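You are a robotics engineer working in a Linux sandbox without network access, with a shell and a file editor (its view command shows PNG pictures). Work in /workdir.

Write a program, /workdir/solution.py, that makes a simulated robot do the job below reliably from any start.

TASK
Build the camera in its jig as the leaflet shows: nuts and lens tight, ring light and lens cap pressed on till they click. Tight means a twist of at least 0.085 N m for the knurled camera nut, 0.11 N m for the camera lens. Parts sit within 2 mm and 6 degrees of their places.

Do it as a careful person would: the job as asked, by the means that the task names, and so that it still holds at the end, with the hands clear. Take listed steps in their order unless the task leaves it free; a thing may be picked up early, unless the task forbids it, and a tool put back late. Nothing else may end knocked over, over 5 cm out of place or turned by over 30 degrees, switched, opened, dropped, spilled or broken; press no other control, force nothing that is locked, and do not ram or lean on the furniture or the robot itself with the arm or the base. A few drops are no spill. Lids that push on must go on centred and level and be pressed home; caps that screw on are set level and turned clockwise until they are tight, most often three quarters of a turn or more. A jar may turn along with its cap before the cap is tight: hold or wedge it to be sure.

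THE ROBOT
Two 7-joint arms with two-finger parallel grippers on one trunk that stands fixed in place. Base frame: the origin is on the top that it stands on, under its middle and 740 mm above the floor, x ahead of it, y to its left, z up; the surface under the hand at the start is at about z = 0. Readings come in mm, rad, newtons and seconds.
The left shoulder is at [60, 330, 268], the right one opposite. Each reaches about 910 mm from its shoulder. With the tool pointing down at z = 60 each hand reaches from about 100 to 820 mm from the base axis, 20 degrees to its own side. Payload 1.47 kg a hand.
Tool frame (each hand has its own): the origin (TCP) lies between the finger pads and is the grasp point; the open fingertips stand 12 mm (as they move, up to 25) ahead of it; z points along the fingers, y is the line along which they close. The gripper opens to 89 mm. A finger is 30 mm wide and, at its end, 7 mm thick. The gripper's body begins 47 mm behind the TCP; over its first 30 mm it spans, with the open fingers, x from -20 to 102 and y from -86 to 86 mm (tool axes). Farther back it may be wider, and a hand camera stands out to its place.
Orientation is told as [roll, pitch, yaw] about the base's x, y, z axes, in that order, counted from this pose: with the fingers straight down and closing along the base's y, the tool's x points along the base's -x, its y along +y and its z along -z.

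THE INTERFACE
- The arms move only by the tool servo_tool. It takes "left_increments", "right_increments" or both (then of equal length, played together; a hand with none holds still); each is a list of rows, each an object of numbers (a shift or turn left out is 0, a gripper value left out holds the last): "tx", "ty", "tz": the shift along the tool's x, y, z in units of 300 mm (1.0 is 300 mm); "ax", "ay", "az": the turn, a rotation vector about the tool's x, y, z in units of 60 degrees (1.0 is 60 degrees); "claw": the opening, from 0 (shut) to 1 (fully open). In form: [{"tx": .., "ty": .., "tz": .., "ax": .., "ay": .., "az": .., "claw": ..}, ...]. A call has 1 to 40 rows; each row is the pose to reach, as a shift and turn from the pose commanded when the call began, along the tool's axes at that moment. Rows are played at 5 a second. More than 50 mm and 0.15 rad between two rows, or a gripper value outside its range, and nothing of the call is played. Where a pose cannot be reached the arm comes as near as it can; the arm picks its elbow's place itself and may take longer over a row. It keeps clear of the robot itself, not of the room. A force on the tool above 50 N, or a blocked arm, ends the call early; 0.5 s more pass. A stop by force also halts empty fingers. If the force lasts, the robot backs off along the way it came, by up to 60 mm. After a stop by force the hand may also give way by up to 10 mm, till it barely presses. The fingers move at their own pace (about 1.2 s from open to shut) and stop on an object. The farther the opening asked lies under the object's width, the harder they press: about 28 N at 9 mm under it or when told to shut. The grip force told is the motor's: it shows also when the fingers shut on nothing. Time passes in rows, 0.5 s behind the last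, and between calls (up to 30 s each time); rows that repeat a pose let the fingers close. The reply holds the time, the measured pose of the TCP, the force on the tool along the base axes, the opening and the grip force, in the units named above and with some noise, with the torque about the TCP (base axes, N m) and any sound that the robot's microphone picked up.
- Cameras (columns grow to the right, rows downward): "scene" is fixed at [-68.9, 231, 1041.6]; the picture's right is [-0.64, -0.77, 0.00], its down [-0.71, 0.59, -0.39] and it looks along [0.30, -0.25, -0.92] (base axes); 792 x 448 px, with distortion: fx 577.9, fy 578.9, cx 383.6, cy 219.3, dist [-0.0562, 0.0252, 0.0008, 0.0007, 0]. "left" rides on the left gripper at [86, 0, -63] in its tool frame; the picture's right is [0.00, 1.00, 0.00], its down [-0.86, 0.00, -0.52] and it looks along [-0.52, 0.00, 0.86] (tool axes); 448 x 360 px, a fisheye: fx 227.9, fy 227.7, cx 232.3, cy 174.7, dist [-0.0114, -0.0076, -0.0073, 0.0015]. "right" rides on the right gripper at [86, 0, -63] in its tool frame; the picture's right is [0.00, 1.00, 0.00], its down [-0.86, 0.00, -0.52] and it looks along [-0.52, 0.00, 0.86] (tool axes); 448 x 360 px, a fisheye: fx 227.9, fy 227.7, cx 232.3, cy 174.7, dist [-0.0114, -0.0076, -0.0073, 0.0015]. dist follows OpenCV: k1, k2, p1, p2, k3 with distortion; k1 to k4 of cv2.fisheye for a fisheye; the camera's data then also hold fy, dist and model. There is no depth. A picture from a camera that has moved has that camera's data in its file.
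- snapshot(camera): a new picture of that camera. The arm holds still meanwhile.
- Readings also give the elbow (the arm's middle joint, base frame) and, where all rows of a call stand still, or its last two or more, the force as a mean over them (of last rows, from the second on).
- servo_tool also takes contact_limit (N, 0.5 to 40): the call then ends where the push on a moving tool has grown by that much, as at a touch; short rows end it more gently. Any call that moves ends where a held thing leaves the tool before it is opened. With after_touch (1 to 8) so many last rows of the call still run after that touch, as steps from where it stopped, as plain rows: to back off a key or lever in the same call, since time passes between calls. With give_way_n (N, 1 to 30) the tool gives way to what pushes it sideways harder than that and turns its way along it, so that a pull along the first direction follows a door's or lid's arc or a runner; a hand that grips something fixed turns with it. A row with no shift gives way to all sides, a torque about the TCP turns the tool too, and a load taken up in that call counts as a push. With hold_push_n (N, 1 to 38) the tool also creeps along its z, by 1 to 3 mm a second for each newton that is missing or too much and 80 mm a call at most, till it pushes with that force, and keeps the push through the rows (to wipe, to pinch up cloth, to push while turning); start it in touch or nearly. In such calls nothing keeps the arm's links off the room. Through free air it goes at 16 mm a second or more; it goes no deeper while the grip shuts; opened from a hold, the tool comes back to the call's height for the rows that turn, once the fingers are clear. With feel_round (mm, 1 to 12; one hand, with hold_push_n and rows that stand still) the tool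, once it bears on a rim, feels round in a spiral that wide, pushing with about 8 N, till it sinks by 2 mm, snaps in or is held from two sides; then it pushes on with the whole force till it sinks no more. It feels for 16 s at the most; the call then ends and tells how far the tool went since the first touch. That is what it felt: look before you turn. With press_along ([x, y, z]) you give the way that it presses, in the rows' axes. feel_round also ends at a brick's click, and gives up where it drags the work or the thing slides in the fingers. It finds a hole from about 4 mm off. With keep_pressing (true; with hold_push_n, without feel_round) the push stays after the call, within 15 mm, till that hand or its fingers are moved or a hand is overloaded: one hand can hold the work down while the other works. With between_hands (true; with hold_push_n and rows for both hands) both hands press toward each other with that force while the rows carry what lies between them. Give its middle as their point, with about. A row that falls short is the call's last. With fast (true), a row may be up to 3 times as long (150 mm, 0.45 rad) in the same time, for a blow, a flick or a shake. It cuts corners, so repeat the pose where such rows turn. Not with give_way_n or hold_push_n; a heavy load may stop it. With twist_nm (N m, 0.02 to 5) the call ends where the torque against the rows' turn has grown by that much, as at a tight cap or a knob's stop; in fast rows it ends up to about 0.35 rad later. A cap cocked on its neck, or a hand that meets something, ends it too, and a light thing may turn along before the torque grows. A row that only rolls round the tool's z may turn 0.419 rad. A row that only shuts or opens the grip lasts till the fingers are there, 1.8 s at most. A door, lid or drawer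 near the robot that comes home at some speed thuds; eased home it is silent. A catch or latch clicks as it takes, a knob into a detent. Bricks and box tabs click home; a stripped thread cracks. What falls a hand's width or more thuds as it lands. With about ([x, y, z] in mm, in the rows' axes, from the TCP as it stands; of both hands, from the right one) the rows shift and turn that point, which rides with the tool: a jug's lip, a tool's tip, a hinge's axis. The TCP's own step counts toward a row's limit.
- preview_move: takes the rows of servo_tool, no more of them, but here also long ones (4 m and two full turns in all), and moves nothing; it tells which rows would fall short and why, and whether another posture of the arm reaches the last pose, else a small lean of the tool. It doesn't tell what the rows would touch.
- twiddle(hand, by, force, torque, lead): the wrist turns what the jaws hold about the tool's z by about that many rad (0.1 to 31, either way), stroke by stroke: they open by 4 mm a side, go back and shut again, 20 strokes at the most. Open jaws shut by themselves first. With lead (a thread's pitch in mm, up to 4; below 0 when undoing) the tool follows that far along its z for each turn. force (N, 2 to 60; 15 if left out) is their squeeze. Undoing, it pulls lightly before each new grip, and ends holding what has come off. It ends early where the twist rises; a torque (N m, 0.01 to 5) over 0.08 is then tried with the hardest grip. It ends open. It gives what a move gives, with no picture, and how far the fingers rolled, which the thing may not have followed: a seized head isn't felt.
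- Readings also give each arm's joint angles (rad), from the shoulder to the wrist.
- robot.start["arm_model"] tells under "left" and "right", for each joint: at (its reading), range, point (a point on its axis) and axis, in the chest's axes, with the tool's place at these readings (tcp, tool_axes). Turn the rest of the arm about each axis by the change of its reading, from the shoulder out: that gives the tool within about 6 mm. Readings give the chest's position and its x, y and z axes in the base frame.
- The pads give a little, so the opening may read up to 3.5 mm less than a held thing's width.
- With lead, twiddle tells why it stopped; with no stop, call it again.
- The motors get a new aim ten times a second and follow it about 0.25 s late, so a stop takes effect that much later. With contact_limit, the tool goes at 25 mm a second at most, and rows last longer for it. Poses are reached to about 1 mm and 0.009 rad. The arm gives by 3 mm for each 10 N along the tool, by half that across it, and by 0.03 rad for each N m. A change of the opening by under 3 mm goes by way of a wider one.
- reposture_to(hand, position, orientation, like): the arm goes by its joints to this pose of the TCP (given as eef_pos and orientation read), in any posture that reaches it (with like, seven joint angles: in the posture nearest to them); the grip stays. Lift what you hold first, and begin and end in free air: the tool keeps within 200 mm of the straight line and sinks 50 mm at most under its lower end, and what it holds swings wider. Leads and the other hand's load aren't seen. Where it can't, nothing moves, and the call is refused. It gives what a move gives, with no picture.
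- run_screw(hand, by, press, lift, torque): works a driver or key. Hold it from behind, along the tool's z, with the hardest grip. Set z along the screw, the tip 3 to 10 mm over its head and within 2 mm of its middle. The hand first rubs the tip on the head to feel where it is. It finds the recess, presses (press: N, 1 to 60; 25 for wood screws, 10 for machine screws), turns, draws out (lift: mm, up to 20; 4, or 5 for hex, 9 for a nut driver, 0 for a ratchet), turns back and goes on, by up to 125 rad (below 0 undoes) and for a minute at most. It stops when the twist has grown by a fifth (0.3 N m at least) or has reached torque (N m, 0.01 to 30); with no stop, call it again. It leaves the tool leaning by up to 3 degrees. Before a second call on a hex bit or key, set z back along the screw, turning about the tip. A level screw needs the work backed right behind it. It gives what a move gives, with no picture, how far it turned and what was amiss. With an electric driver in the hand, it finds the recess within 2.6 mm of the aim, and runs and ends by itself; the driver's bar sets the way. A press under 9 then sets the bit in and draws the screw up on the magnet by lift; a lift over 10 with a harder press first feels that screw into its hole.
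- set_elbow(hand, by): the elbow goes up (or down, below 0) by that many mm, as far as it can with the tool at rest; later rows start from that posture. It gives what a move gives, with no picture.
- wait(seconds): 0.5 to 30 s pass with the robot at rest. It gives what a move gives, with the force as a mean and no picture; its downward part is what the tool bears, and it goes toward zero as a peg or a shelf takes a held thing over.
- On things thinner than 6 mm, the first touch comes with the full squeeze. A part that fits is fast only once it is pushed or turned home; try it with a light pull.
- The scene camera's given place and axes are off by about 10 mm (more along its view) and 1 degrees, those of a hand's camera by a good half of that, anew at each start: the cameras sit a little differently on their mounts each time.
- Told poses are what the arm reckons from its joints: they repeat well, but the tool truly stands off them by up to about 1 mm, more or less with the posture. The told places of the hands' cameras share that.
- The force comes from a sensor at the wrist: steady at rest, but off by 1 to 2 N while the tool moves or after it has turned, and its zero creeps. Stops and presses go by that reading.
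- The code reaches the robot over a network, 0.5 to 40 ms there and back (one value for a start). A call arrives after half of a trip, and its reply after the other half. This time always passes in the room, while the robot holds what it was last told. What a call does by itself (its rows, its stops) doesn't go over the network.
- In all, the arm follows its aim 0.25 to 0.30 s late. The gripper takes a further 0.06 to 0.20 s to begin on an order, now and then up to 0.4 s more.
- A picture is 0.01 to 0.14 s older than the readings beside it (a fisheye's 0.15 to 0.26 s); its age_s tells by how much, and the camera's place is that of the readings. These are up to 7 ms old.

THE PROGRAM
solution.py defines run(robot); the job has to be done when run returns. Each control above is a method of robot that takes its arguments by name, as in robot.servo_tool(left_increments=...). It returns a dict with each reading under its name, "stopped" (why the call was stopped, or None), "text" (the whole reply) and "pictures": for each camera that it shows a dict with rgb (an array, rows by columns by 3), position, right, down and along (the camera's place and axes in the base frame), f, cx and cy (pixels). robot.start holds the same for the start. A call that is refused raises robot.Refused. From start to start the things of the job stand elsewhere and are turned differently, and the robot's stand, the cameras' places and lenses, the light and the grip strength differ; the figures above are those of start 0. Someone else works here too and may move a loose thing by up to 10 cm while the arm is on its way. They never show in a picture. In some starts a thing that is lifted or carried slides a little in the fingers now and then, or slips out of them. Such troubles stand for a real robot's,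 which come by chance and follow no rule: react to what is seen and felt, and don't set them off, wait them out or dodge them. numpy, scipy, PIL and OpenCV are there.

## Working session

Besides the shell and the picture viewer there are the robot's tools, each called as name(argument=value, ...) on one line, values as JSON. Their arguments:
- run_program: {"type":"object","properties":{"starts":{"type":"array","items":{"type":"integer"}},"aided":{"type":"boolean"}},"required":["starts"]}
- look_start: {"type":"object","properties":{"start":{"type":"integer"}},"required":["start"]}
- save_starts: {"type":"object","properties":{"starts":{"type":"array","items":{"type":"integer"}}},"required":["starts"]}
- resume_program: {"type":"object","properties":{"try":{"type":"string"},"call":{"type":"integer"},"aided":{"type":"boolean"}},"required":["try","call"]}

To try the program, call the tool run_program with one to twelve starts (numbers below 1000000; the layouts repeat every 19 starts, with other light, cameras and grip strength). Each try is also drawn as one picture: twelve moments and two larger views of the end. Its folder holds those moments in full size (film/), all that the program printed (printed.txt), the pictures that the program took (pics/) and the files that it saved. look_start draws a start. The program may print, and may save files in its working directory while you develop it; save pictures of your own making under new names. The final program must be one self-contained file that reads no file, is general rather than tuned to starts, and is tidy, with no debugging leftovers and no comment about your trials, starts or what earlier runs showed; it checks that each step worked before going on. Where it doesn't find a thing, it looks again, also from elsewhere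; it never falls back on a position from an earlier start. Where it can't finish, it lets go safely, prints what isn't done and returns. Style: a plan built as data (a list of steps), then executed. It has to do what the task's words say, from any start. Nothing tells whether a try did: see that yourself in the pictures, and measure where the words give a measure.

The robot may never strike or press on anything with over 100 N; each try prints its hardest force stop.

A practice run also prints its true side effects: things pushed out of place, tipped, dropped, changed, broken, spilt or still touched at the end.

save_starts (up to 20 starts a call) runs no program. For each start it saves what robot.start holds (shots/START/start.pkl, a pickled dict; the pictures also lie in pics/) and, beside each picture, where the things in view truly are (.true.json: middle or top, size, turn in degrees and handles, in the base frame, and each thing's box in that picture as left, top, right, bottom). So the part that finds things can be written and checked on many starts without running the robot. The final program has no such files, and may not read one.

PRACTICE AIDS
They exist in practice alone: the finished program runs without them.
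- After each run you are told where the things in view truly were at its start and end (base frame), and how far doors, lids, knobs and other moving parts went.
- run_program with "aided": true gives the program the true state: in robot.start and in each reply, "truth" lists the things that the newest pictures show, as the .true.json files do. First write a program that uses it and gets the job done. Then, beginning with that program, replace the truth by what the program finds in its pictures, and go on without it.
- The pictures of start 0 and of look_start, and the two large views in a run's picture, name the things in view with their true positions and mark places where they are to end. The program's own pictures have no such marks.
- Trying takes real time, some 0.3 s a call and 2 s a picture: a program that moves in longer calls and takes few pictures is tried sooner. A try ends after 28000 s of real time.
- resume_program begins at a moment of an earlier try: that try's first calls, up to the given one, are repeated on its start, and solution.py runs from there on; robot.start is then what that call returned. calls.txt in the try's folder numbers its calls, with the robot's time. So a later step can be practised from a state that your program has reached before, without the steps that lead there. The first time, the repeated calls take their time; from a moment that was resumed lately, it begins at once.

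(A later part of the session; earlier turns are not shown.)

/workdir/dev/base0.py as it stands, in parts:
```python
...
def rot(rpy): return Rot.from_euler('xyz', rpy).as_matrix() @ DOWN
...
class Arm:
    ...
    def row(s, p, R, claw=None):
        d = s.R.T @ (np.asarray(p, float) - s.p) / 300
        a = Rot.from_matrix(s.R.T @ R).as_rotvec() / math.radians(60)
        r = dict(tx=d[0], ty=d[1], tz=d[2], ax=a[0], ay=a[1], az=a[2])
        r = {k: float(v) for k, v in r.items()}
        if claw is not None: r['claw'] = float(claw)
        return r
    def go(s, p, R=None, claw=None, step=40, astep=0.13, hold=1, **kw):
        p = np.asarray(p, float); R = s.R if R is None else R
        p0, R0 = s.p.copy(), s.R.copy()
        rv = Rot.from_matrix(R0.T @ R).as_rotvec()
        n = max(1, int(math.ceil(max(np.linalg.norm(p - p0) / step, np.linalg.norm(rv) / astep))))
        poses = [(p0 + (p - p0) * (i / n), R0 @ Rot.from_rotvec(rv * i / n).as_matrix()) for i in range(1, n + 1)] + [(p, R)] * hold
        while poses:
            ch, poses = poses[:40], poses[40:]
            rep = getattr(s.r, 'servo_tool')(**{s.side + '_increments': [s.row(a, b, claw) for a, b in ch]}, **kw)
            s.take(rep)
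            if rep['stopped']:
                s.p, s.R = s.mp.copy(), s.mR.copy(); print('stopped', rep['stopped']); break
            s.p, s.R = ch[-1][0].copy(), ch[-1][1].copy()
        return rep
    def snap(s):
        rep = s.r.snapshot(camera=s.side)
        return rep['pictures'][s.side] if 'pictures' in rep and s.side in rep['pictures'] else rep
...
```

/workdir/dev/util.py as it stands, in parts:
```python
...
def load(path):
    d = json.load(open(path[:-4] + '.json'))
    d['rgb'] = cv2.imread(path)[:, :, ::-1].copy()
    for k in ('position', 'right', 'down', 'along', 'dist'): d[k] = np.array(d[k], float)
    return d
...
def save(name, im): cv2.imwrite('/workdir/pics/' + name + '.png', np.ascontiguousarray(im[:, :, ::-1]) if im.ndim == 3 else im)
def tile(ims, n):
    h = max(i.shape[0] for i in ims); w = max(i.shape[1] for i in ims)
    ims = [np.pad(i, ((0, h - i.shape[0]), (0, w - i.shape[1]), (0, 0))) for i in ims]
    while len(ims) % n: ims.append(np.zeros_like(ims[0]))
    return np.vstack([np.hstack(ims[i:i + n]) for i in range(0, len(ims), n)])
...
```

View /workdir/pics/a.png

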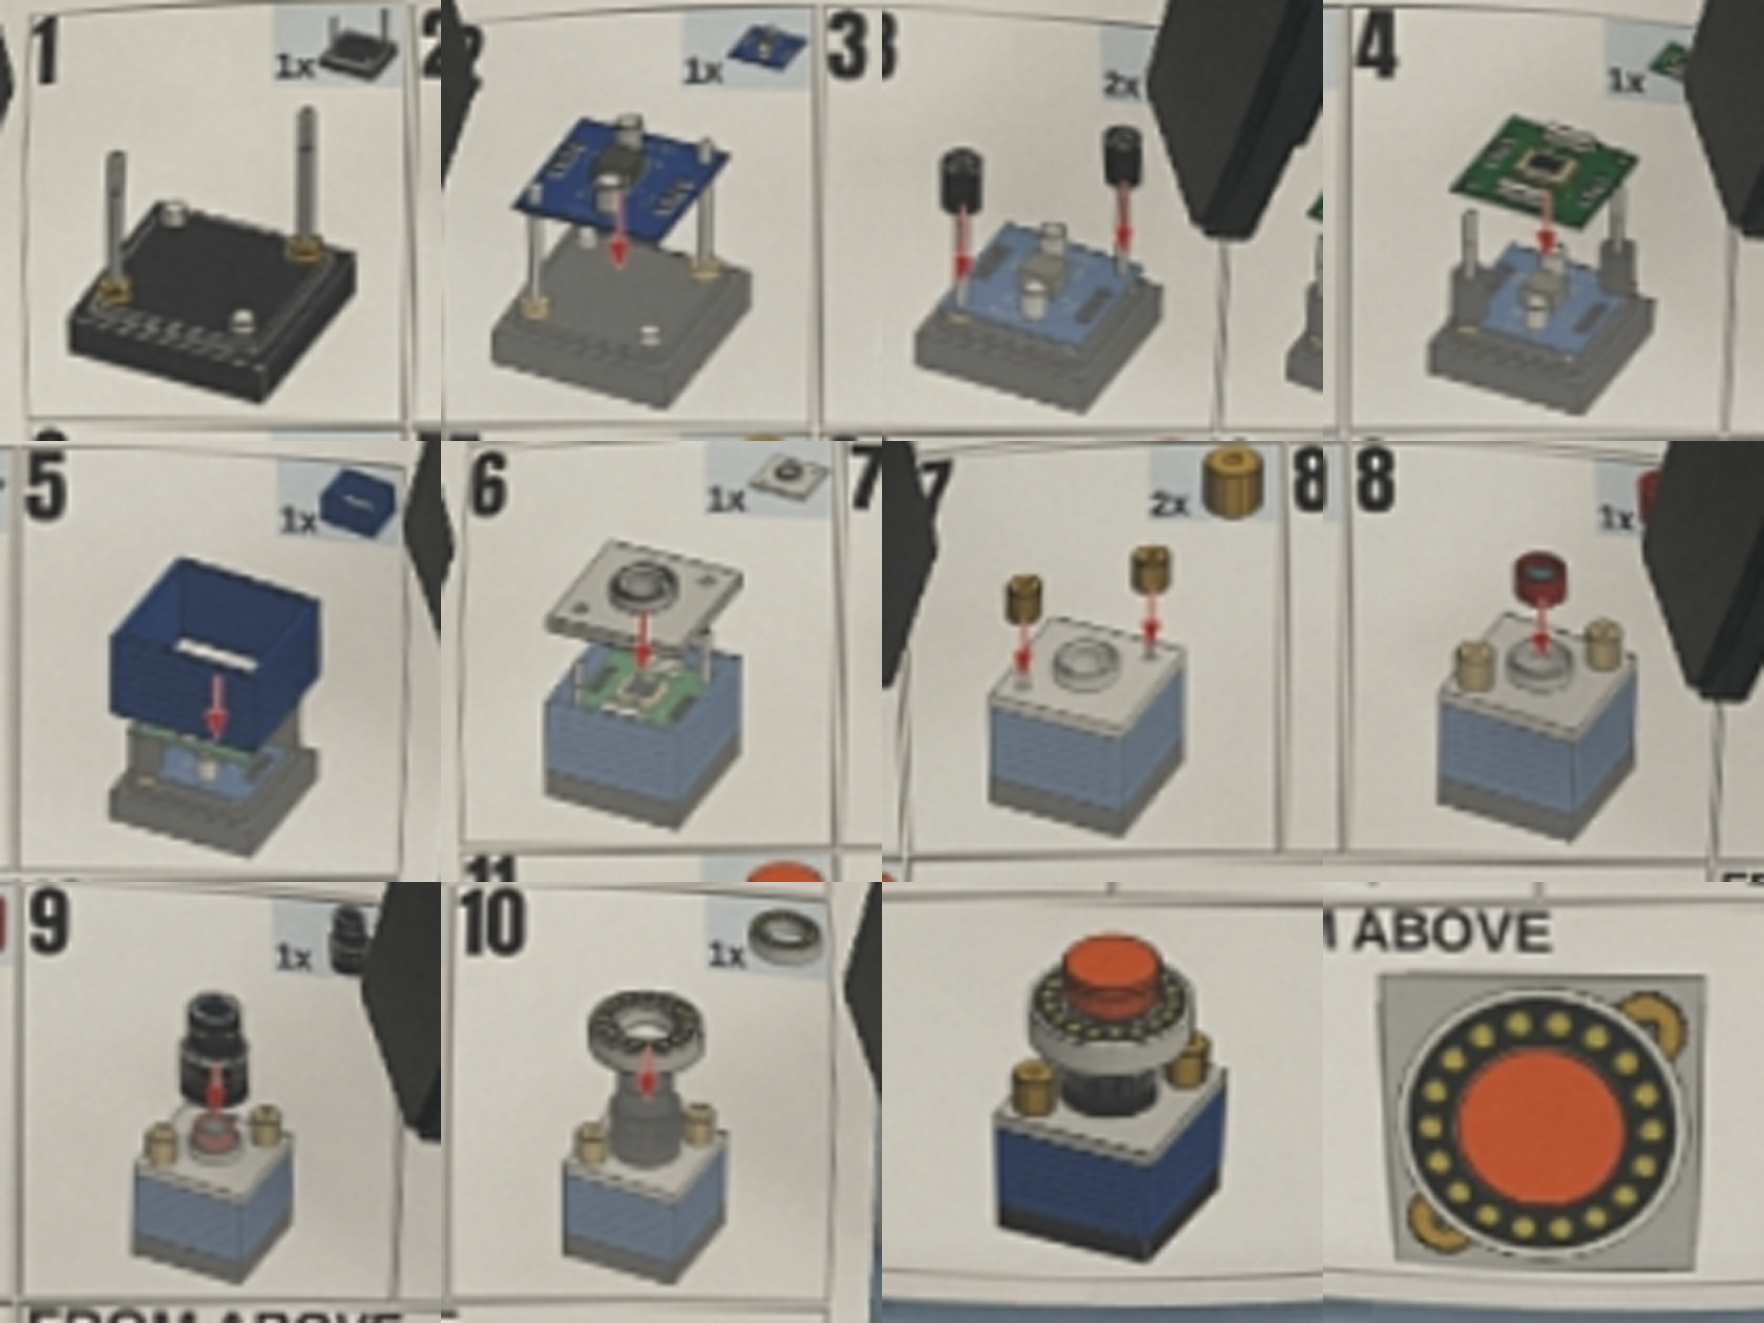

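```bash
cd /workdir; cat dev/base0.py > solution.py; cat >> solution.py <<'EOF'
def run(robot):
    L = Arm(robot, 'left'); Rr = Arm(robot, 'right')
    T = {}
    for t in robot.start['truth']: T.setdefault(t['name'], []).append(t)
    log = []
    def shot(A, name, p, R):
        A.go(p, R, hold=3); pic = A.snap(); pic['name'] = name; pic['tool'] = (A.mp.copy(), A.mR.copy()); log.append(pic)
    Rr.go([385, -250, 350])
    def part(A, name, i=0, yaw=0.0):
        t = T[name][i]; c = np.array(t['centre']); top = t['foot_top_z'][1]
        Z = Rot.from_euler('z', yaw).as_matrix()
        A.go([c[0], c[1], 130], rot([0, 0, yaw]))
        shot(A, name + ' top', np.array([c[0], c[1], max(top + 18, 45)]) + Z @ [70, 0, 0], rot([0, 0, yaw]))
        shot(A, name + ' tcp', np.array([c[0], c[1], max(top + 16, 35)]), rot([0, 0, yaw]))
        A.go([c[0], c[1], 130])
    for n in ['power board', 'sensor board', 'camera shell', 'board spacer', 'ring light']: part(L, n)
    c = np.array(T['camera back'][0]['centre'])
    L.go([c[0], c[1], 130], rot([0, 0, 0]))
    shot(L, 'jig top', [c[0] + 86, c[1], 100], rot([0, 0, 0]))
    shot(L, 'jig top', [c[0] + 86, c[1], 60], rot([0, 0, 0]))
    L.go([c[0] + 86, c[1], 100])
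    shot(L, 'jig tcp', [c[0], c[1], 100], rot([0, 0, 0]))
    L.go([c[0] - 60, c[1], 130], rot([0, -0.75, 0]))
    shot(L, 'jig side', [c[0] - 20, c[1], 80], rot([0, -0.75, 0]))
    L.go([c[0] - 60, c[1], 140])
    L.go([350, 300, 250], rot([0, 0, 0]))
    for n in ['front plate', 'infrared filter', 'knurled camera nut', 'camera lens']: part(Rr, n)
    pickle.dump(log, open('log.pkl', 'wb'))
EOF
```

```text
(no output)
```

run_program(starts=[2], aided=true)

```text
start 2: the program ran to its end; ended at 76 s after 68 calls; force stops 0; side effects: none; picture: runs/004_start2/film.png
truly, at the start (base frame, mm): power board middle [417.0, 329.0, 21.0], turned -90.0 degrees; board spacer middle [327.0, 212.0, 13.0], turned 73.0 degrees; board spacer middle [271.0, 72.0, 8.0], turned 104.0 degrees; sensor board middle [417.0, 241.0, 18.0], turned -90.0 degrees; camera shell middle [192.0, 316.0, 17.0], turned -68.0 degrees; front plate middle [378.0, -66.0, 18.0], turned -116.0 degrees; infrared filter middle [440.0, -280.0, 6.0], turned 19.0 degrees; knurled camera nut middle [197.0, -87.0, 8.0], turned -50.0 degrees; knurled camera nut middle [470.0, 158.0, 8.0], turned 142.0 degrees; camera lens middle [247.0, 5.0, 25.0], turned -115.0 degrees; ring light middle [196.0, 108.0, 6.0], turned 18.0 degrees; lens cap middle [69.0, -146.0, 6.0], turned 176.0 degrees; camera board tray middle [355.0, 285.0, 8.0], turned -90.0 degrees; camera optics tray middle [355.0, -125.0, 8.0], turned -90.0 degrees; camera back middle [355.0, 80.0, 47.0], turned -90.0 degrees; camera leaflet middle [634.0, 155.0, 133.0], turned -90.0 degrees
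truly, at the end (base frame, mm): power board middle [417.0, 329.0, 21.0], turned -90.0 degrees; board spacer middle [327.0, 212.0, 13.0], turned 73.0 degrees; board spacer middle [271.0, 72.0, 8.0], turned 104.0 degrees; sensor board middle [417.0, 241.0, 18.0], turned -90.0 degrees; camera shell middle [192.0, 316.0, 17.0], turned -68.0 degrees; front plate middle [378.0, -66.0, 18.0], turned -116.0 degrees; infrared filter middle [440.0, -280.0, 6.0], turned 19.0 degrees; knurled camera nut middle [197.0, -87.0, 8.0], turned -50.0 degrees; knurled camera nut middle [470.0, 158.0, 8.0], turned 142.0 degrees; camera lens middle [247.0, 5.0, 25.0], turned -115.0 degrees; ring light middle [196.0, 108.0, 6.0], turned 18.0 degrees; lens cap middle [69.0, -146.0, 6.0], turned 176.0 degrees; camera back middle [355.0, 80.0, 47.0], turned -90.0 degrees; camera jig middle [355.0, 80.0, 11.0], turned -90.0 degrees; camera optics tray middle [355.0, -125.0, 8.0], turned -90.0 degrees; camera board tray middle [355.0, 285.0, 8.0], turned -90.0 degrees
```

```bash
cd /workdir; ls runs/004_start2; python3 -c "
import sys,pickle; sys.path.insert(0,'dev')
from util import *
log=pickle.load(open('runs/004_start2/log.pkl','rb'))
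print([p['name'] for p in log])
save('a',tile([p['rgb'] for p in log[:12]],4))
save('b',tile([p['rgb'] for p in log[12:]],4))
"
```

```text
calls.txt
film
film.png
log.pkl
pics
printed.txt
solution.py
['power board top', 'power board tcp', 'sensor board top', 'sensor board tcp', 'camera shell top', 'camera shell tcp', 'board spacer top', 'board spacer tcp', 'ring light top', 'ring light tcp', 'jig top', 'jig top', 'jig tcp', 'jig side', 'front plate top', 'front plate tcp', 'infrared filter top', 'infrared filter tcp', 'knurled camera nut top', 'knurled camera nut tcp', 'camera lens top', 'camera lens tcp']
```

View /workdir/pics/a.png

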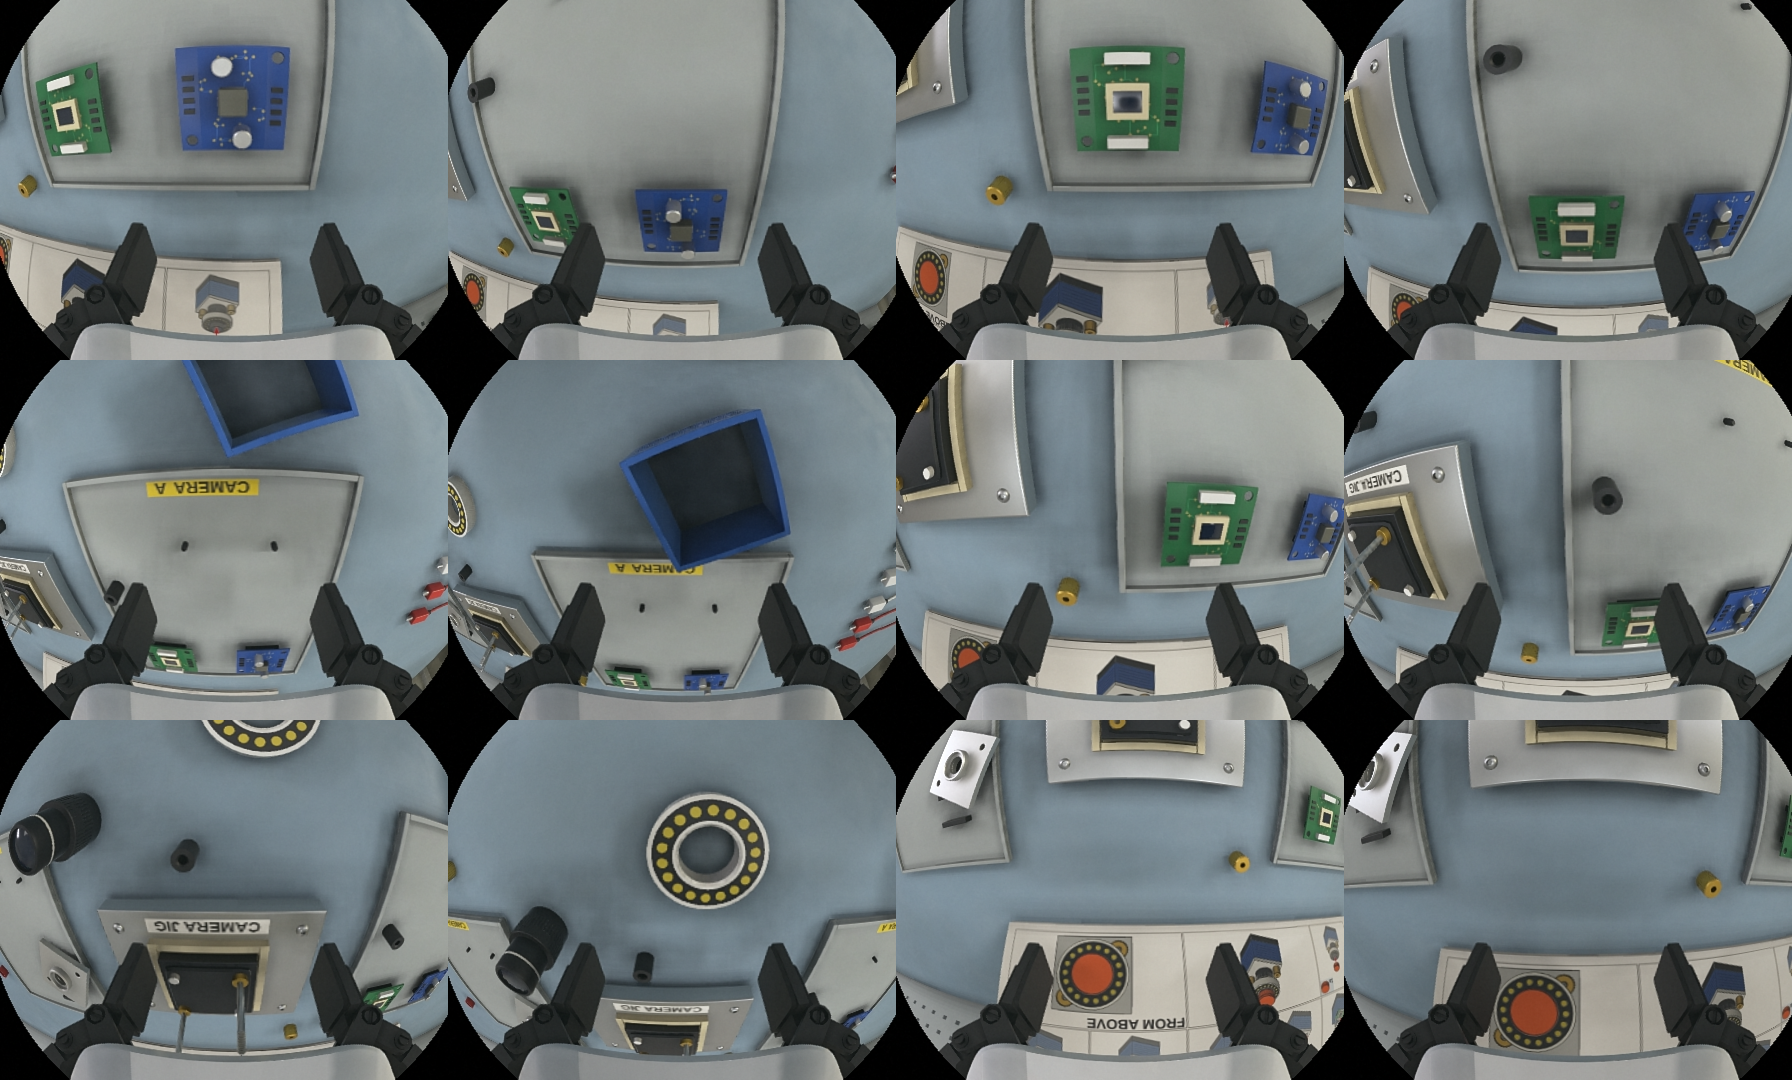

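View /workdir/pics/b.png

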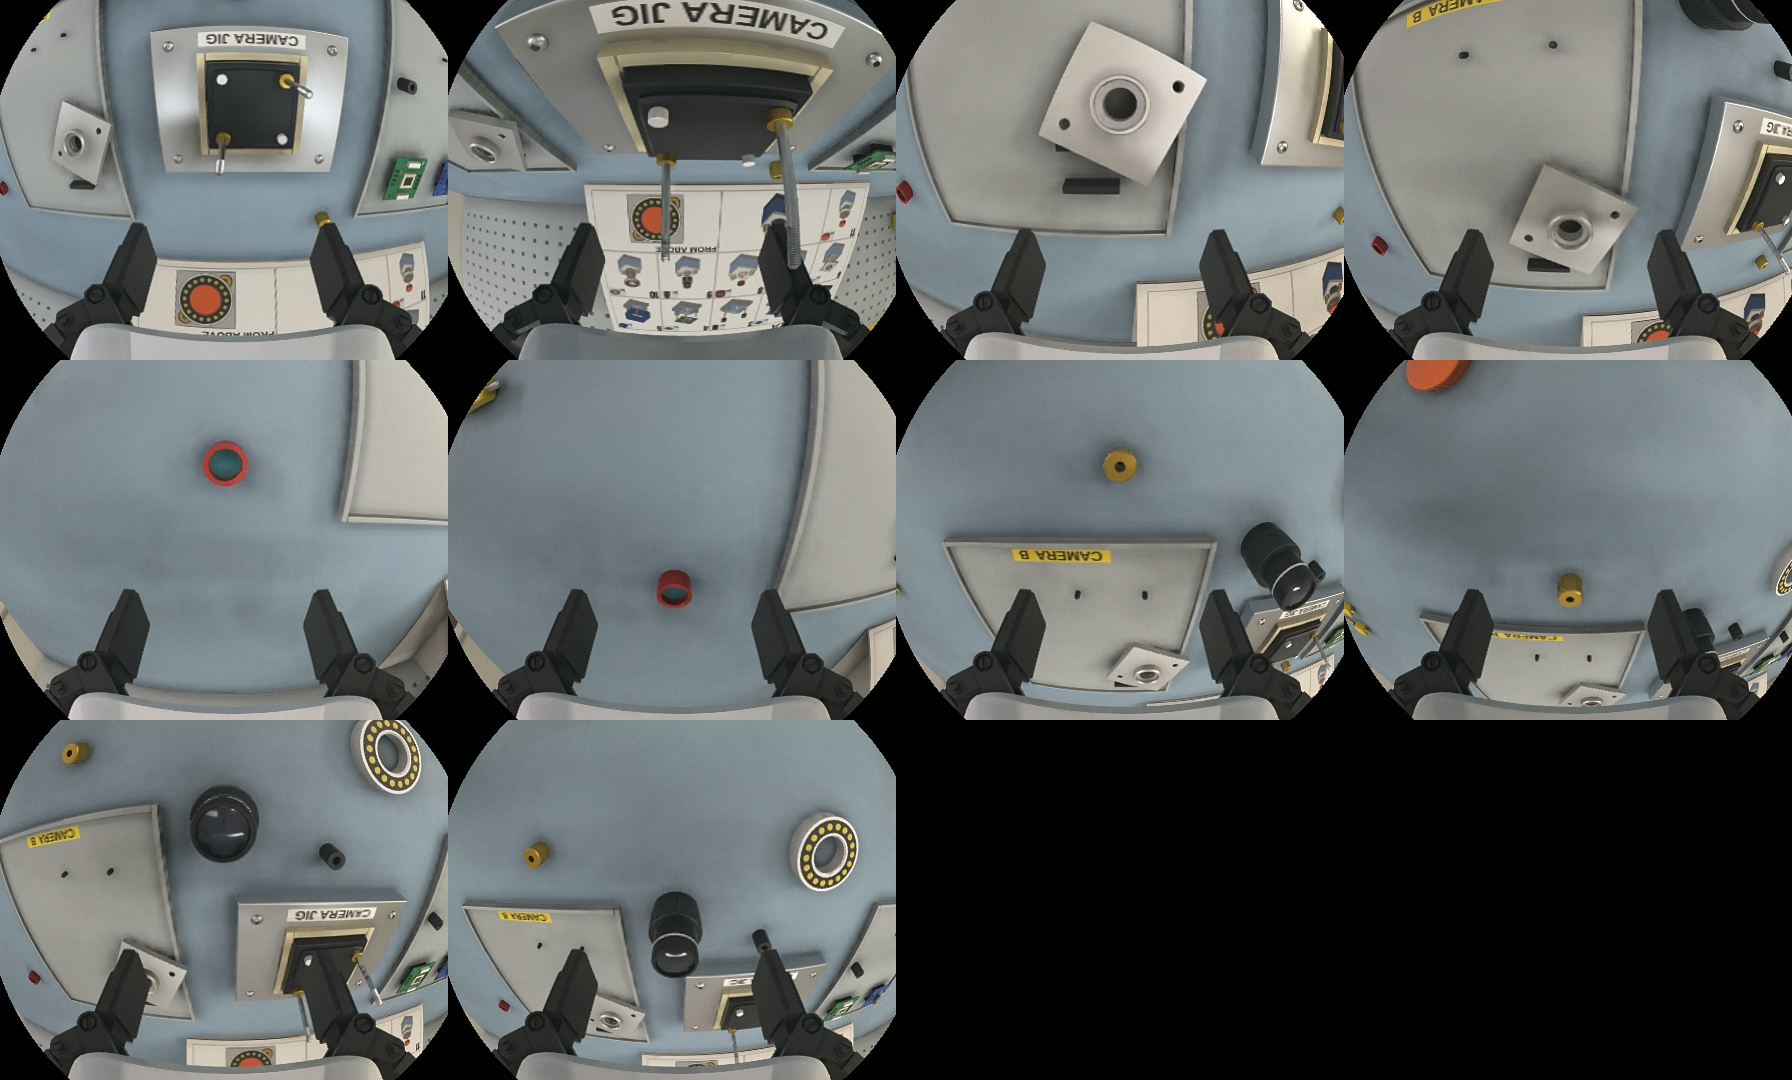

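```bash
cd /workdir; python3 -c "
import sys,pickle; sys.path.insert(0,'dev')
from util import *
log=pickle.load(open('runs/004_start2/log.pkl','rb'))
for p in log: print(p['name'],p['tool'][0],np.round(p['position'],1), [k for k in p if k not in ('rgb','name','tool')] if p is log[0] else '')
print(log[0]['f'],log[0]['cx'],log[0]['cy'],log[0]['dist'],log[-1]['f'],log[-1]['cx'],log[-1]['cy'])
for p in log[:3]+log[-3:]:
    tp,R=p['tool']; print(R.T@(p['position']-tp), R.T@p['along'],R.T@p['right'])
for s in range(0,19,3):
    S=pickle.load(open(f'shots/{s}/start.pkl','rb'))
    print(s,S['left_eef_pos'],S['right_eef_pos'],S['left_orientation'],S['arm_model']['left']['point'][0],S['arm_model']['right']['point'][0],S['chest position'],S['left']['f'],S['left']['cx'],S['left']['cy'],S['right']['f'],S['right']['cx'],S['scene']['position'])
"
```

```text
power board top [487.5 328.7  45.5] [400.9 328.8 108.6] ['position', 'right', 'down', 'along', 'f', 'cx', 'cy', 'fy', 'dist', 'model', 'age_s']
power board tcp [417.5 328.7  43.3] [331.  328.7 106.2] 
sensor board top [487.1 240.9  44.8] [400.4 240.9 107.8] 
sensor board tcp [417.2 241.1  37.1] [330.7 241.6 100.2] 
camera shell top [302.5 302.6  52.1] [216.1 302.9 115.1] 
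camera shell tcp [247.1 303.   49.6] [160.5 303.2 112.8] 
board spacer top [451.9 199.   45.4] [365.6 198.8 108.5] 
board spacer tcp [382.3 198.9  37.2] [295.6 198.9 100.1] 
ring light top [321.4  95.2  44.5] [234.4  95.2 107.3] 
ring light tcp [251.4  95.4  34.2] [164.7  95.2  96.8] 
jig top [496.   66.6  99.5] [409.2  66.5 162.5] 
jig top [495.9  67.3  60.3] [409.4  67.2 123.5] 
jig tcp [410.1  67.3  99.6] [323.4  66.9 162.6] 
jig side [390.   67.   79.8] [283.8  67.4  66.4] 
front plate top [448.  -66.   50.3] [362.1 -66.7 113.4] 
front plate tcp [377.8 -66.4  47.9] [291.7 -66.7 111.1] 
infrared filter top [ 509.5 -280.3   45.2] [ 423.3 -280.6  108.5] 
infrared filter tcp [ 439.9 -280.2   34.7] [ 353.7 -280.4   98.2] 
knurled camera nut top [266.6 -87.4  45.1] [180.4 -88.  108.2] 
knurled camera nut tcp [197.2 -87.7  35.2] [111.2 -88.2  98.6] 
camera lens top [316.6   5.1  67.8] [230.5   4.5 131.1] 
camera lens tcp [246.9   4.2  66.3] [160.9   3.8 129.8] 
227.9 232.3 174.7 [-0.0114 -0.0076 -0.0073  0.0015] 227.9 232.3 174.7
[ 8.64736537e+01  5.33461250e-02 -6.32730936e+01] [-5.16284329e-01  7.23124218e-04  8.56437440e-01] [-6.06394929e-04  1.00000760e+00 -1.19878214e-03]
[ 8.64998270e+01  1.57006108e-02 -6.29002359e+01] [-5.17295765e-01  6.71881057e-05  8.55804053e-01] [ 2.6666656e-09  1.0000071e+00 -1.9998410e-04]
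[ 8.65734365e+01 -7.40511049e-03 -6.31738081e+01] [-0.51608524 -0.00167234  0.85643404] [-0.00160598  1.00001329  0.00100326]
[ 86.   -0.5 -63.4] [-5.167e-01  2.000e-04  8.562e-01] [4.e-04 1.e+00 0.e+00]
[ 86.1  -0.6 -63.3] [-5.169e-01  6.000e-04  8.561e-01] [ 4.e-04  1.e+00 -5.e-04]
[ 86.   -0.4 -63.5] [-5.168e-01  1.000e-04  8.561e-01] [-2.e-04  1.e+00 -2.e-04]Traceback (most recent call last):
  File "<string>", line 11, in <module>
    print(s,S['left_eef_pos'],S['right_eef_pos'],S['left_orientation'],S['arm_model']['left']['point'][0],S['arm_model']['right']['point'][0],S['chest position'],S['left']['f'],S['left']['cx'],S['left']['cy'],S['right']['f'],S['right']['cx'],S['scene']['position'])
                                                                                                                                                                  ~^^^^^^^^
KeyError: 'left'
```

```bash
cd /workdir; python3 - <<'EOF'
s=open('dev/base0.py').read()
s=s.replace("""            s.p, s.R = ch[-1][0].copy(), ch[-1][1].copy()
""","""            s.p, s.R = ch[-1][0].copy(), ch[-1][1].copy()
            if np.linalg.norm(s.mp - s.p) > 3 and np.linalg.norm(rep[s.side + '_force']) < 4 or np.linalg.norm(Rot.from_matrix(s.R.T @ s.mR).as_rotvec()) > 0.03:
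                print('SHORT', s.side, s.p, s.mp, extra(rep)); s.p, s.R = s.mp.copy(), s.mR.copy(); break
""")
s+='''
KNOWN = ('t:', 'left_', 'right_', 'chest ')
def extra(rep): return ' | '.join(l for l in rep['text'].split('\\n') if not l.startswith(KNOWN))
'''
open('dev/base0.py','w').write(s)
EOF
cat dev/base0.py > solution.py; cat >> solution.py <<'EOF'
def run(robot):
    L = Arm(robot, 'left'); Rr = Arm(robot, 'right')
    T = {}
    for t in robot.start['truth']: T.setdefault(t['name'], []).append(t)
    log = []
    def shot(A, name, p, R):
        rep = A.go(p, R, hold=3); pic = A.snap(); pic['name'] = name; pic['side'] = A.side; pic['tool'] = (A.mp.copy(), A.mR.copy()); pic['q'] = rep[A.side + '_joint angles']; log.append(pic)
        print(name, np.round(A.mp - A.p, 2), rep[A.side + '_joint angles'], extra(rep))
    c = np.array(T['camera back'][0]['centre'])
    for A, O, sg in [(L, Rr, 1), (Rr, L, -1)]:
        O.go([330, -sg * 350, 300], rot([0, 0, 0]))
        A.go([c[0], c[1], 160], rot([0, 0, 0]))
        for yaw in [0, 0.8, 1.6, 2.4, 3.14]:
            Z = Rot.from_euler('z', sg * yaw).as_matrix()
            shot(A, f'yaw{yaw} tcp', [c[0], c[1], 100], rot([0, 0, sg * yaw]))
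            if yaw in (0, 1.6, 3.14):
                shot(A, f'yaw{yaw} top', np.array([c[0], c[1], 100]) + Z @ [65, 0, 0], rot([0, 0, sg * yaw]))
                A.go([c[0], c[1], 100])
        A.go([c[0], c[1], 130], rot([0, 0, sg * 1.6]))
        A.go([c[0], c[1], 130], rot([0, 0, 0]))
        shot(A, 'high', [c[0] + 20, c[1], 200], rot([0, 0, 0]))
        shot(A, 'pitch', [c[0] - 30, c[1], 115], rot([0, -0.5, 0]))
        shot(A, 'roll', [c[0] + 10, c[1] + 20, 125], rot([-0.4, 0, 0]))
        shot(A, 'roll', [c[0] + 10, c[1] - 20, 125], rot([0.4, 0, 0]))
        shot(A, 'low', [c[0] + 75, c[1], 100], rot([0, 0, 0]))
        shot(A, 'low', [c[0] + 75, c[1], 60], rot([0, 0, 0]))
        A.go([c[0] + 75, c[1], 120], rot([0, 0, 0]))
        if sg == 1:
            for d in [(0.3, 0, 0), (0.3, 0, 0), (0.3, 0, 0), (-0.3, 0, 0), (-0.3, 0, 0), (0, 0.3, 0), (0, 0.3, 0), (0, -0.3, 0), (0, -0.3, 0), (0, 0, 0), (0, 0, 0), (1, 0, 0), (-1, 0, 0)]:
                A.go(A.p + d, hold=1); print(d, np.round(A.p, 2), np.round(A.mp - A.p, 2), A.rep['t'])
        for tgt, R in [([192, 316, 40], rot([0, 0, 0])), ([76, -32, 27], rot([0, 0, 0])), ([76, -32, 27], rot([0, 0, sg * 3.0])), ([42, -253, 27], rot([0, 0, sg * 1.0]))]:
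            t0 = time.time()
            rep = robot.preview_move(**{A.side + '_increments': [A.row([tgt[0], tgt[1], 150], R), A.row(tgt, R)]})
            print(tgt, round(time.time() - t0, 2), rep)
    pickle.dump(log, open('log.pkl', 'wb'))
EOF
```

```text
(no output)
```

run_program(starts=[0], aided=true)

```text
start 0: the program ran to its end; ended at 102 s after 93 calls; force stops 0; side effects: none; picture: runs/005_start0/film.png
truly, at the start (base frame, mm): power board middle [417.0, 329.0, 21.0], turned -90.0 degrees; board spacer middle [263.0, 153.0, 8.0], turned -112.0 degrees; board spacer middle [443.0, 153.0, 8.0], turned 68.0 degrees; sensor board middle [417.0, 241.0, 18.0], turned -90.0 degrees; camera shell middle [200.0, 292.0, 17.0], turned 155.0 degrees; front plate middle [509.0, -200.0, 11.0], turned -110.0 degrees; infrared filter middle [251.0, 8.0, 6.0], turned -23.0 degrees; knurled camera nut middle [235.0, 52.0, 8.0], turned -19.0 degrees; knurled camera nut middle [148.0, 53.0, 8.0], turned -35.0 degrees; camera lens middle [124.0, -180.0, 25.0], turned -4.0 degrees; ring light middle [203.0, -65.0, 6.0], turned 6.0 degrees; lens cap middle [453.0, 65.0, 6.0], turned -8.0 degrees; camera board tray middle [355.0, 285.0, 8.0], turned -90.0 degrees; camera optics tray middle [365.0, -136.0, 8.0], turned -92.0 degrees; camera back middle [355.0, 80.0, 47.0], turned -90.0 degrees; camera jig middle [355.0, 80.0, 11.0], turned -90.0 degrees
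truly, at the end (base frame, mm): power board middle [417.0, 329.0, 21.0], turned -90.0 degrees; board spacer middle [263.0, 153.0, 8.0], turned -112.0 degrees; board spacer middle [443.0, 153.0, 8.0], turned 68.0 degrees; sensor board middle [417.0, 241.0, 18.0], turned -90.0 degrees; camera shell middle [200.0, 292.0, 17.0], turned 155.0 degrees; front plate middle [509.0, -200.0, 11.0], turned -110.0 degrees; infrared filter middle [251.0, 8.0, 6.0], turned -23.0 degrees; knurled camera nut middle [235.0, 52.0, 8.0], turned -19.0 degrees; knurled camera nut middle [148.0, 53.0, 8.0], turned -35.0 degrees; camera lens middle [124.0, -180.0, 25.0], turned -4.0 degrees; ring light middle [203.0, -65.0, 6.0], turned 6.0 degrees; lens cap middle [453.0, 65.0, 6.0], turned -8.0 degrees; camera back middle [355.0, 80.0, 47.0], turned -90.0 degrees; camera jig middle [355.0, 80.0, 11.0], turned -90.0 degrees; camera leaflet middle [609.0, 109.0, 133.0], turned -94.0 degrees; camera board tray middle [355.0, 285.0, 8.0], turned -90.0 degrees
body; short by 61.0 mm and 0.122 rad; no clear posture reaches the last pose from here)", 'right hand would fall short': "row 1, 2 (row 1: the arm would meet the robot's body; short by 61.0 mm and 0.122 rad; no clear posture reaches the last pose from here)", 'truth': [{'name': 'power board', 'centre': [417.0, 329.0, 21.0], 'size': [48.0, 48.0, 12.0], 'yaw': -90.0, 'tilt': 0, 'foot_top_z': [15.0, 27.0]}, {'name': 'board spacer', 'centre': [263.0, 153.0, 8.0], 'size': [12.0, 11.0, 16.0], 'yaw': -112.0, 'tilt': 0, 'foot_top_z': [0.0, 16.0]}, {'name': 'board spacer', 'centre': [443.0, 153.0, 8.0], 'size': [12.0, 11.0, 16.0], 'yaw': 68.0, 'tilt': 0, 'foot_top_z': [0.0, 16.0]}, {'name': 'sensor board', 'centre': [417.0, 241.0, 18.0], 'size':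 [48.0, 48.0, 6.0], 'yaw': -90.0, 'tilt': 0, 'foot_top_z': [15.0, 21.0]}, {'name': 'camera shell', 'centre': [200.0, 292.0, 17.0], 'size': [58.0, 58.0, 34.0], 'yaw': 155.0, 'tilt': 0, 'foot_top_z': [0.0, 34.0]}, {'name': 'front plate', 'centre': [509.0, -200.0, 11.0], 'size': [58.0, 58.0, 13.0], 'yaw': -110.0, 'tilt': 8, 'foot_top_z': [0.0, 23.0]}, {'name': 'infrared filter', 'centre': [251.0, 8.0, 6.0], 'size': [20.0, 20.0, 12.0], 'yaw': -23.0, 'tilt': 0, 'foot_top_z': [0.0, 12.0]}, {'name': 'knurled camera nut', 'centre': [235.0, 52.0, 8.0], 'size': [14.0, 14.0, 15.0], 'yaw': -19.0, 'tilt': 0, 'foot_top_z': [0.0, 15.0]}, {'name': 'knurled camera nut', 'centre': [148.0, 53.0, 8.0], 'size': [14.0, 14.0, 15.0], 'yaw': -35.0, 'tilt': 0, 'foot_top_z': [0.0, 15.0]}, {'name': 'camera lens', 'centre': [124.0, -180.0, 25.0], 'size': [33.0, 33.0, 50.0], 'yaw': -4.0, 'tilt': 0, 'foot_top_z': [0.0, 50.0]}, {'name': 'ring light', 'centre': [203.0, -65.0, 6.0], 'size': [54.0, 53.0, 12.0], 'yaw': 6.0, 'tilt': 0, 'foot_top_z': [0.0, 12.0]}, {'name': 'lens cap', 'centre': [453.0, 65.0, 6.0], 'size': [32.0, 32.0, 12.0], 'yaw': -8.0, 'tilt': 0, 'foot_top_z': [0.0, 12.0]}, {'name': 'camera back', 'centre': [355.0, 80.0, 47.0], 'size': [58.0, 58.0, 62.0], 'yaw': -90.0, 'tilt': 0, 'foot_top_z': [16.0, 78.0]}, {'name': 'camera jig', 'centre': [355.0, 80.0, 11.0], 'size': [136.0, 110.0, 22.0], 'yaw': -90.0, 'tilt': 0, 'foot_top_z': [0.0, 22.0]}, {'name': 'camera leaflet', 'centre': [609.0, 109.0, 133.0], 'size': [420.0, 193.0, 265.0], 'yaw': -94.0, 'tilt': 0, 'foot_top_z': [0.0, 265.0]}, {'name': 'camera board tray', 'centre': [355.0, 285.0, 8.0], 'size': [184.0, 230.0, 15.0], 'yaw': -90.0, 'tilt': 0, 'foot_top_z': [0.0, 15.0]}], 'pictures': {}}
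```

```bash
cd /workdir; cut -c1-330 runs/005_start0/printed.txt; python3 -c "
import sys,pickle; sys.path.insert(0,'dev')
from util import *
log=pickle.load(open('runs/005_start0/log.pkl','rb'))
save('a',tile([p['rgb'] for p in log[:14]]+[p['rgb'] for p in log[14:16]],4))
"
```

```text
yaw0 tcp [-0.1  0.1  0.3] [2.084, -0.312, -1.391, 2.501, -0.459, 0.75, -2.094] left joints allow a turn about the tool's z of: [1.396, -5.411]
yaw0 top [0.2 0.  0. ] [2.473, -0.337, -1.848, 2.316, -0.466, 0.785, -2.19] left joints allow a turn about the tool's z of: [1.222, -5.411]
yaw0.8 tcp [-0.1 -0.5 -0.1] [1.89, -0.159, -1.196, 2.515, -0.232, 0.7, -1.464] left joints allow a turn about the tool's z of: [2.094, -4.538]
yaw1.6 tcp [ 0.7 -0.1 -0.1] [1.737, -0.115, -1.042, 2.515, -0.155, 0.691, -0.726] left joints allow a turn about the tool's z of: [2.967, -3.84]
yaw1.6 top [-0.   -0.17 -0.2 ] [1.555, -0.344, -1.023, 2.639, -0.442, 0.738, -0.648] left joints allow a turn about the tool's z of: [2.793, -4.014]
yaw2.4 tcp [-0.2 -0.5 -0.1] [1.632, -0.099, -0.935, 2.519, -0.124, 0.688, 0.054] left joints allow a turn about the tool's z of: [3.84, -2.967]
yaw3.14 tcp [ 0.3 -0.2 -0.1] [1.597, -0.096, -0.901, 2.519, -0.115, 0.686, 0.785] left joints allow a turn about the tool's z of: [4.538, -2.269]
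yaw3.14 top [ 0.4 -0.1 -0.1] [1.58, -0.291, -0.782, 2.67, -0.316, 0.705, 1.061] left joints allow a turn about the tool's z of: [4.712, -2.094]
high [ 0.4 -0.1 -0.5] [2.011, -0.597, -1.189, 2.295, -0.6, 1.166, -1.986] left joints allow a turn about the tool's z of: [1.396, -5.411]
pitch [-0.3  0.1 -0.1] [1.723, -0.428, -0.85, 2.756, -1.237, 0.738, -1.283] left joints allow a turn about the tool's z of: [1.745, -4.363]
roll [0.1 0.  0.2] [1.796, -0.894, -1.389, 2.642, -0.857, 0.698, -2.053] left joints allow a turn about the tool's z of: [1.222, -6.109]
roll [-0.1  0.2 -0.5] [2.847, -0.468, -1.874, 2.107, -0.672, 1.349, -1.815] left joints allow a turn about the tool's z of: [1.396, -4.887]
low [ 0.3 -0.4  0.1] [2.414, -0.555, -1.761, 2.257, -0.716, 0.908, -2.028] left joints allow a turn about the tool's z of: [1.222, -5.411]
low [ 0.3 -0.1 -0.2] [2.527, -0.609, -1.909, 2.271, -0.819, 0.833, -1.967] left joints allow a turn about the tool's z of: [1.222, -5.411]
(0.3, 0, 0) [430.3  80.  120. ] [-0.3 -0.5 -0.3] 45.0
(0.3, 0, 0) [430.6  80.  120. ] [ 0.   0.4 -0.2] 46.0
(0.3, 0, 0) [430.9  80.  120. ] [ 0.7 -0.2 -0.3] 46.9
(-0.3, 0, 0) [430.6  80.  120. ] [ 1.  -0.2 -0.3] 47.9
(-0.3, 0, 0) [430.3  80.  120. ] [ 0.4  0.6 -0.3] 48.8
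(0, 0.3, 0) [430.3  80.3 120. ] [ 0.4  0.2 -0.2] 49.8
(0, 0.3, 0) [430.3  80.6 120. ] [ 0.4  0.  -0.2] 50.8
(0, -0.3, 0) [430.3  80.3 120. ] [ 0.4  0.3 -0.2] 51.7
(0, -0.3, 0) [430.3  80.  120. ] [ 0.4  0.5 -0.2] 52.7
(0, 0, 0) [430.3  80.  120. ] [ 0.4  0.6 -0.2] 53.6
(0, 0, 0) [430.3  80.  120. ] [ 0.4  0.6 -0.2] 54.6
(1, 0, 0) [431.3  80.  120. ] [ 0.  -0.1 -0.2] 55.5
(-1, 0, 0) [430.3  80.  120. ] [ 0.2  0.5 -0.3] 56.5
[192, 316, 40] 0.49 {'stopped': None, 'text': "left hand would fall short: row 1, 2 (row 1: the arm would meet the robot's body; short by 44.0 mm and 0.0 rad; no clear posture reaches the last pose from here; it does with the tool turned by [0.0, 0.524, 0.0] rad about the base axes)", 'left hand would fall short': "row 1, 2 (row
[76, -32, 27] 0.56 {'stopped': None, 'text': "left hand would fall short: row 2 (row 2: the arm would meet the robot's body; short by 115.0 mm and 0.0 rad; no clear posture reaches the last pose from here; it does with the tool turned by [0.0, 0.262, 0.0] rad about the base axes)", 'left hand would fall short': "row 2 (row 2: th
[76, -32, 27] 0.17 {'stopped': None, 'text': 'every row is in reach', 'every row is in reach': '', 'truth': [{'name': 'power board', 'centre': [417.0, 329.0, 21.0], 'size': [48.0, 48.0, 12.0], 'yaw': -90.0, 'tilt': 0, 'foot_top_z': [15.0, 27.0]}, {'name': 'board spacer', 'centre': [263.0, 153.0, 8.0], 'size': [12.0, 11.0, 16.0],
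[42, -253, 27] 0.4 {'stopped': None, 'text': 'left hand would fall short: row 1, 2 (row 1: joint 1 at its end (1 is at the shoulder); short by 213.0 mm and 0.419 rad; no clear posture reaches the last pose from here)', 'left hand would fall short': 'row 1, 2 (row 1: joint 1 at its end (1 is at the shoulder); short by 213.0 mm an
yaw0 tcp [-0.2 -0.8  0. ] [0.852, 0.283, 0.099, 2.079, -0.042, 0.782, -2.164] right joints allow a turn about the tool's z of: [5.934, -0.873]
yaw0 top [ 0.2 -0.6 -0.3] [0.777, 0.401, 0.08, 1.902, -0.044, 0.84, -2.26] right joints allow a turn about the tool's z of: [5.934, -0.873]
yaw0.8 tcp [-0.4  0.  -0.6] [0.958, 0.284, -0.01, 2.075, 0.005, 0.782, -1.398] right joints allow a turn about the tool's z of: [5.061, -1.745]
yaw1.6 tcp [ 0.6 -0.2 -0.6] [1.035, 0.284, -0.094, 2.075, 0.04, 0.78, -0.628] right joints allow a turn about the tool's z of: [4.363, -2.618]
yaw1.6 top [-0.4  -0.33  0.3 ] [0.981, 0.133, -0.117, 2.281, 0.024, 0.728, -0.693] right joints allow a turn about the tool's z of: [3.84, -2.443]
yaw2.4 tcp [ 0.3 -0.3  0. ] [1.147, 0.288, -0.209, 2.077, 0.087, 0.782, 0.14] right joints allow a turn about the tool's z of: [3.491, -3.316]
yaw3.14 tcp [-0.3 -0.2  0.1] [1.227, 0.295, -0.291, 2.072, 0.117, 0.791, 0.864] right joints allow a turn about the tool's z of: [2.793, -4.014]
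yaw3.14 top [-0.  -0.6  0. ] [1.307, 0.19, -0.253, 2.213, 0.068, 0.747, 1.007] right joints allow a turn about the tool's z of: [2.094, -4.189]
high [ 0.  -0.2 -0.7] [0.876, 0.182, 0.044, 1.902, -0.014, 1.058, -2.211] right joints allow a turn about the tool's z of: [5.411, -0.873]
pitch [ 0.   0.  -0.6] [1.075, 0.138, 0.049, 2.304, -0.817, 0.637, -1.365] right joints allow a turn about the tool's z of: [4.363, -1.745]
roll [-0.2 -0.3 -0.2] [0.99, 0.572, 0.066, 1.531, -0.236, 1.398, -2.011] right joints allow a turn about the tool's z of: [5.76, -1.222]
roll [-0.3 -0.7  0. ] [0.637, 0.087, 0.222, 2.361, 0.576, 0.454, -2.78] right joints allow a turn about the tool's z of: [5.76, -0.175]
low [ 0.  -0.5 -0.4] [0.77, 0.422, 0.073, 1.869, -0.04, 0.853, -2.279] right joints allow a turn about the tool's z of: [5.934, -0.873]
low [ 0.  -0.9  0.3] [0.798, 0.489, 0.04, 1.894, -0.028, 0.761, -2.288] right joints allow a turn about the tool's z of: [5.934, -1.396]
[192, 316, 40] 0.47 {'stopped': None, 'text': 'right hand would fall short: row 1, 2 (row 1: the arm would meet the other arm; short by 44.0 mm and 0.0 rad; no clear posture reaches the last pose from here; it does with the tool turned by [0.367, 0.367, 0.0] rad about the base axes)', 'right hand would fall short': 'row 1, 2 (ro
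[76, -32, 27] 0.56 {'stopped': None, 'text': "right hand would fall short: row 2 (row 2: the arm would meet the robot's body; short by 12.0 mm and 0.0 rad; no clear posture reaches the last pose from here; it does with the tool turned by [0.0, 0.262, 0.0] rad about the base axes)", 'right hand would fall short': "row 2 (row 2: t
[76, -32, 27] 0.23 {'stopped': None, 'text': 'every row is in reach', 'every row is in reach': '', 'truth': [{'name': 'power board', 'centre': [417.0, 329.0, 21.0], 'size': [48.0, 48.0, 12.0], 'yaw': -90.0, 'tilt': 0, 'foot_top_z': [15.0, 27.0]}, {'name': 'board spacer', 'centre': [263.0, 153.0, 8.0], 'size': [12.0, 11.0, 16.0],
[42, -253, 27] 0.66 {'stopped': None, 'text': "right hand would fall short: row 1, 2 (row 1: the arm would meet the robot's body; short by 61.0 mm and 0.122 rad; no clear posture reaches the last pose from here)", 'right hand would fall short': "row 1, 2 (row 1: the arm would meet the robot's body; short by 61.0 mm and 0.122 rad
```

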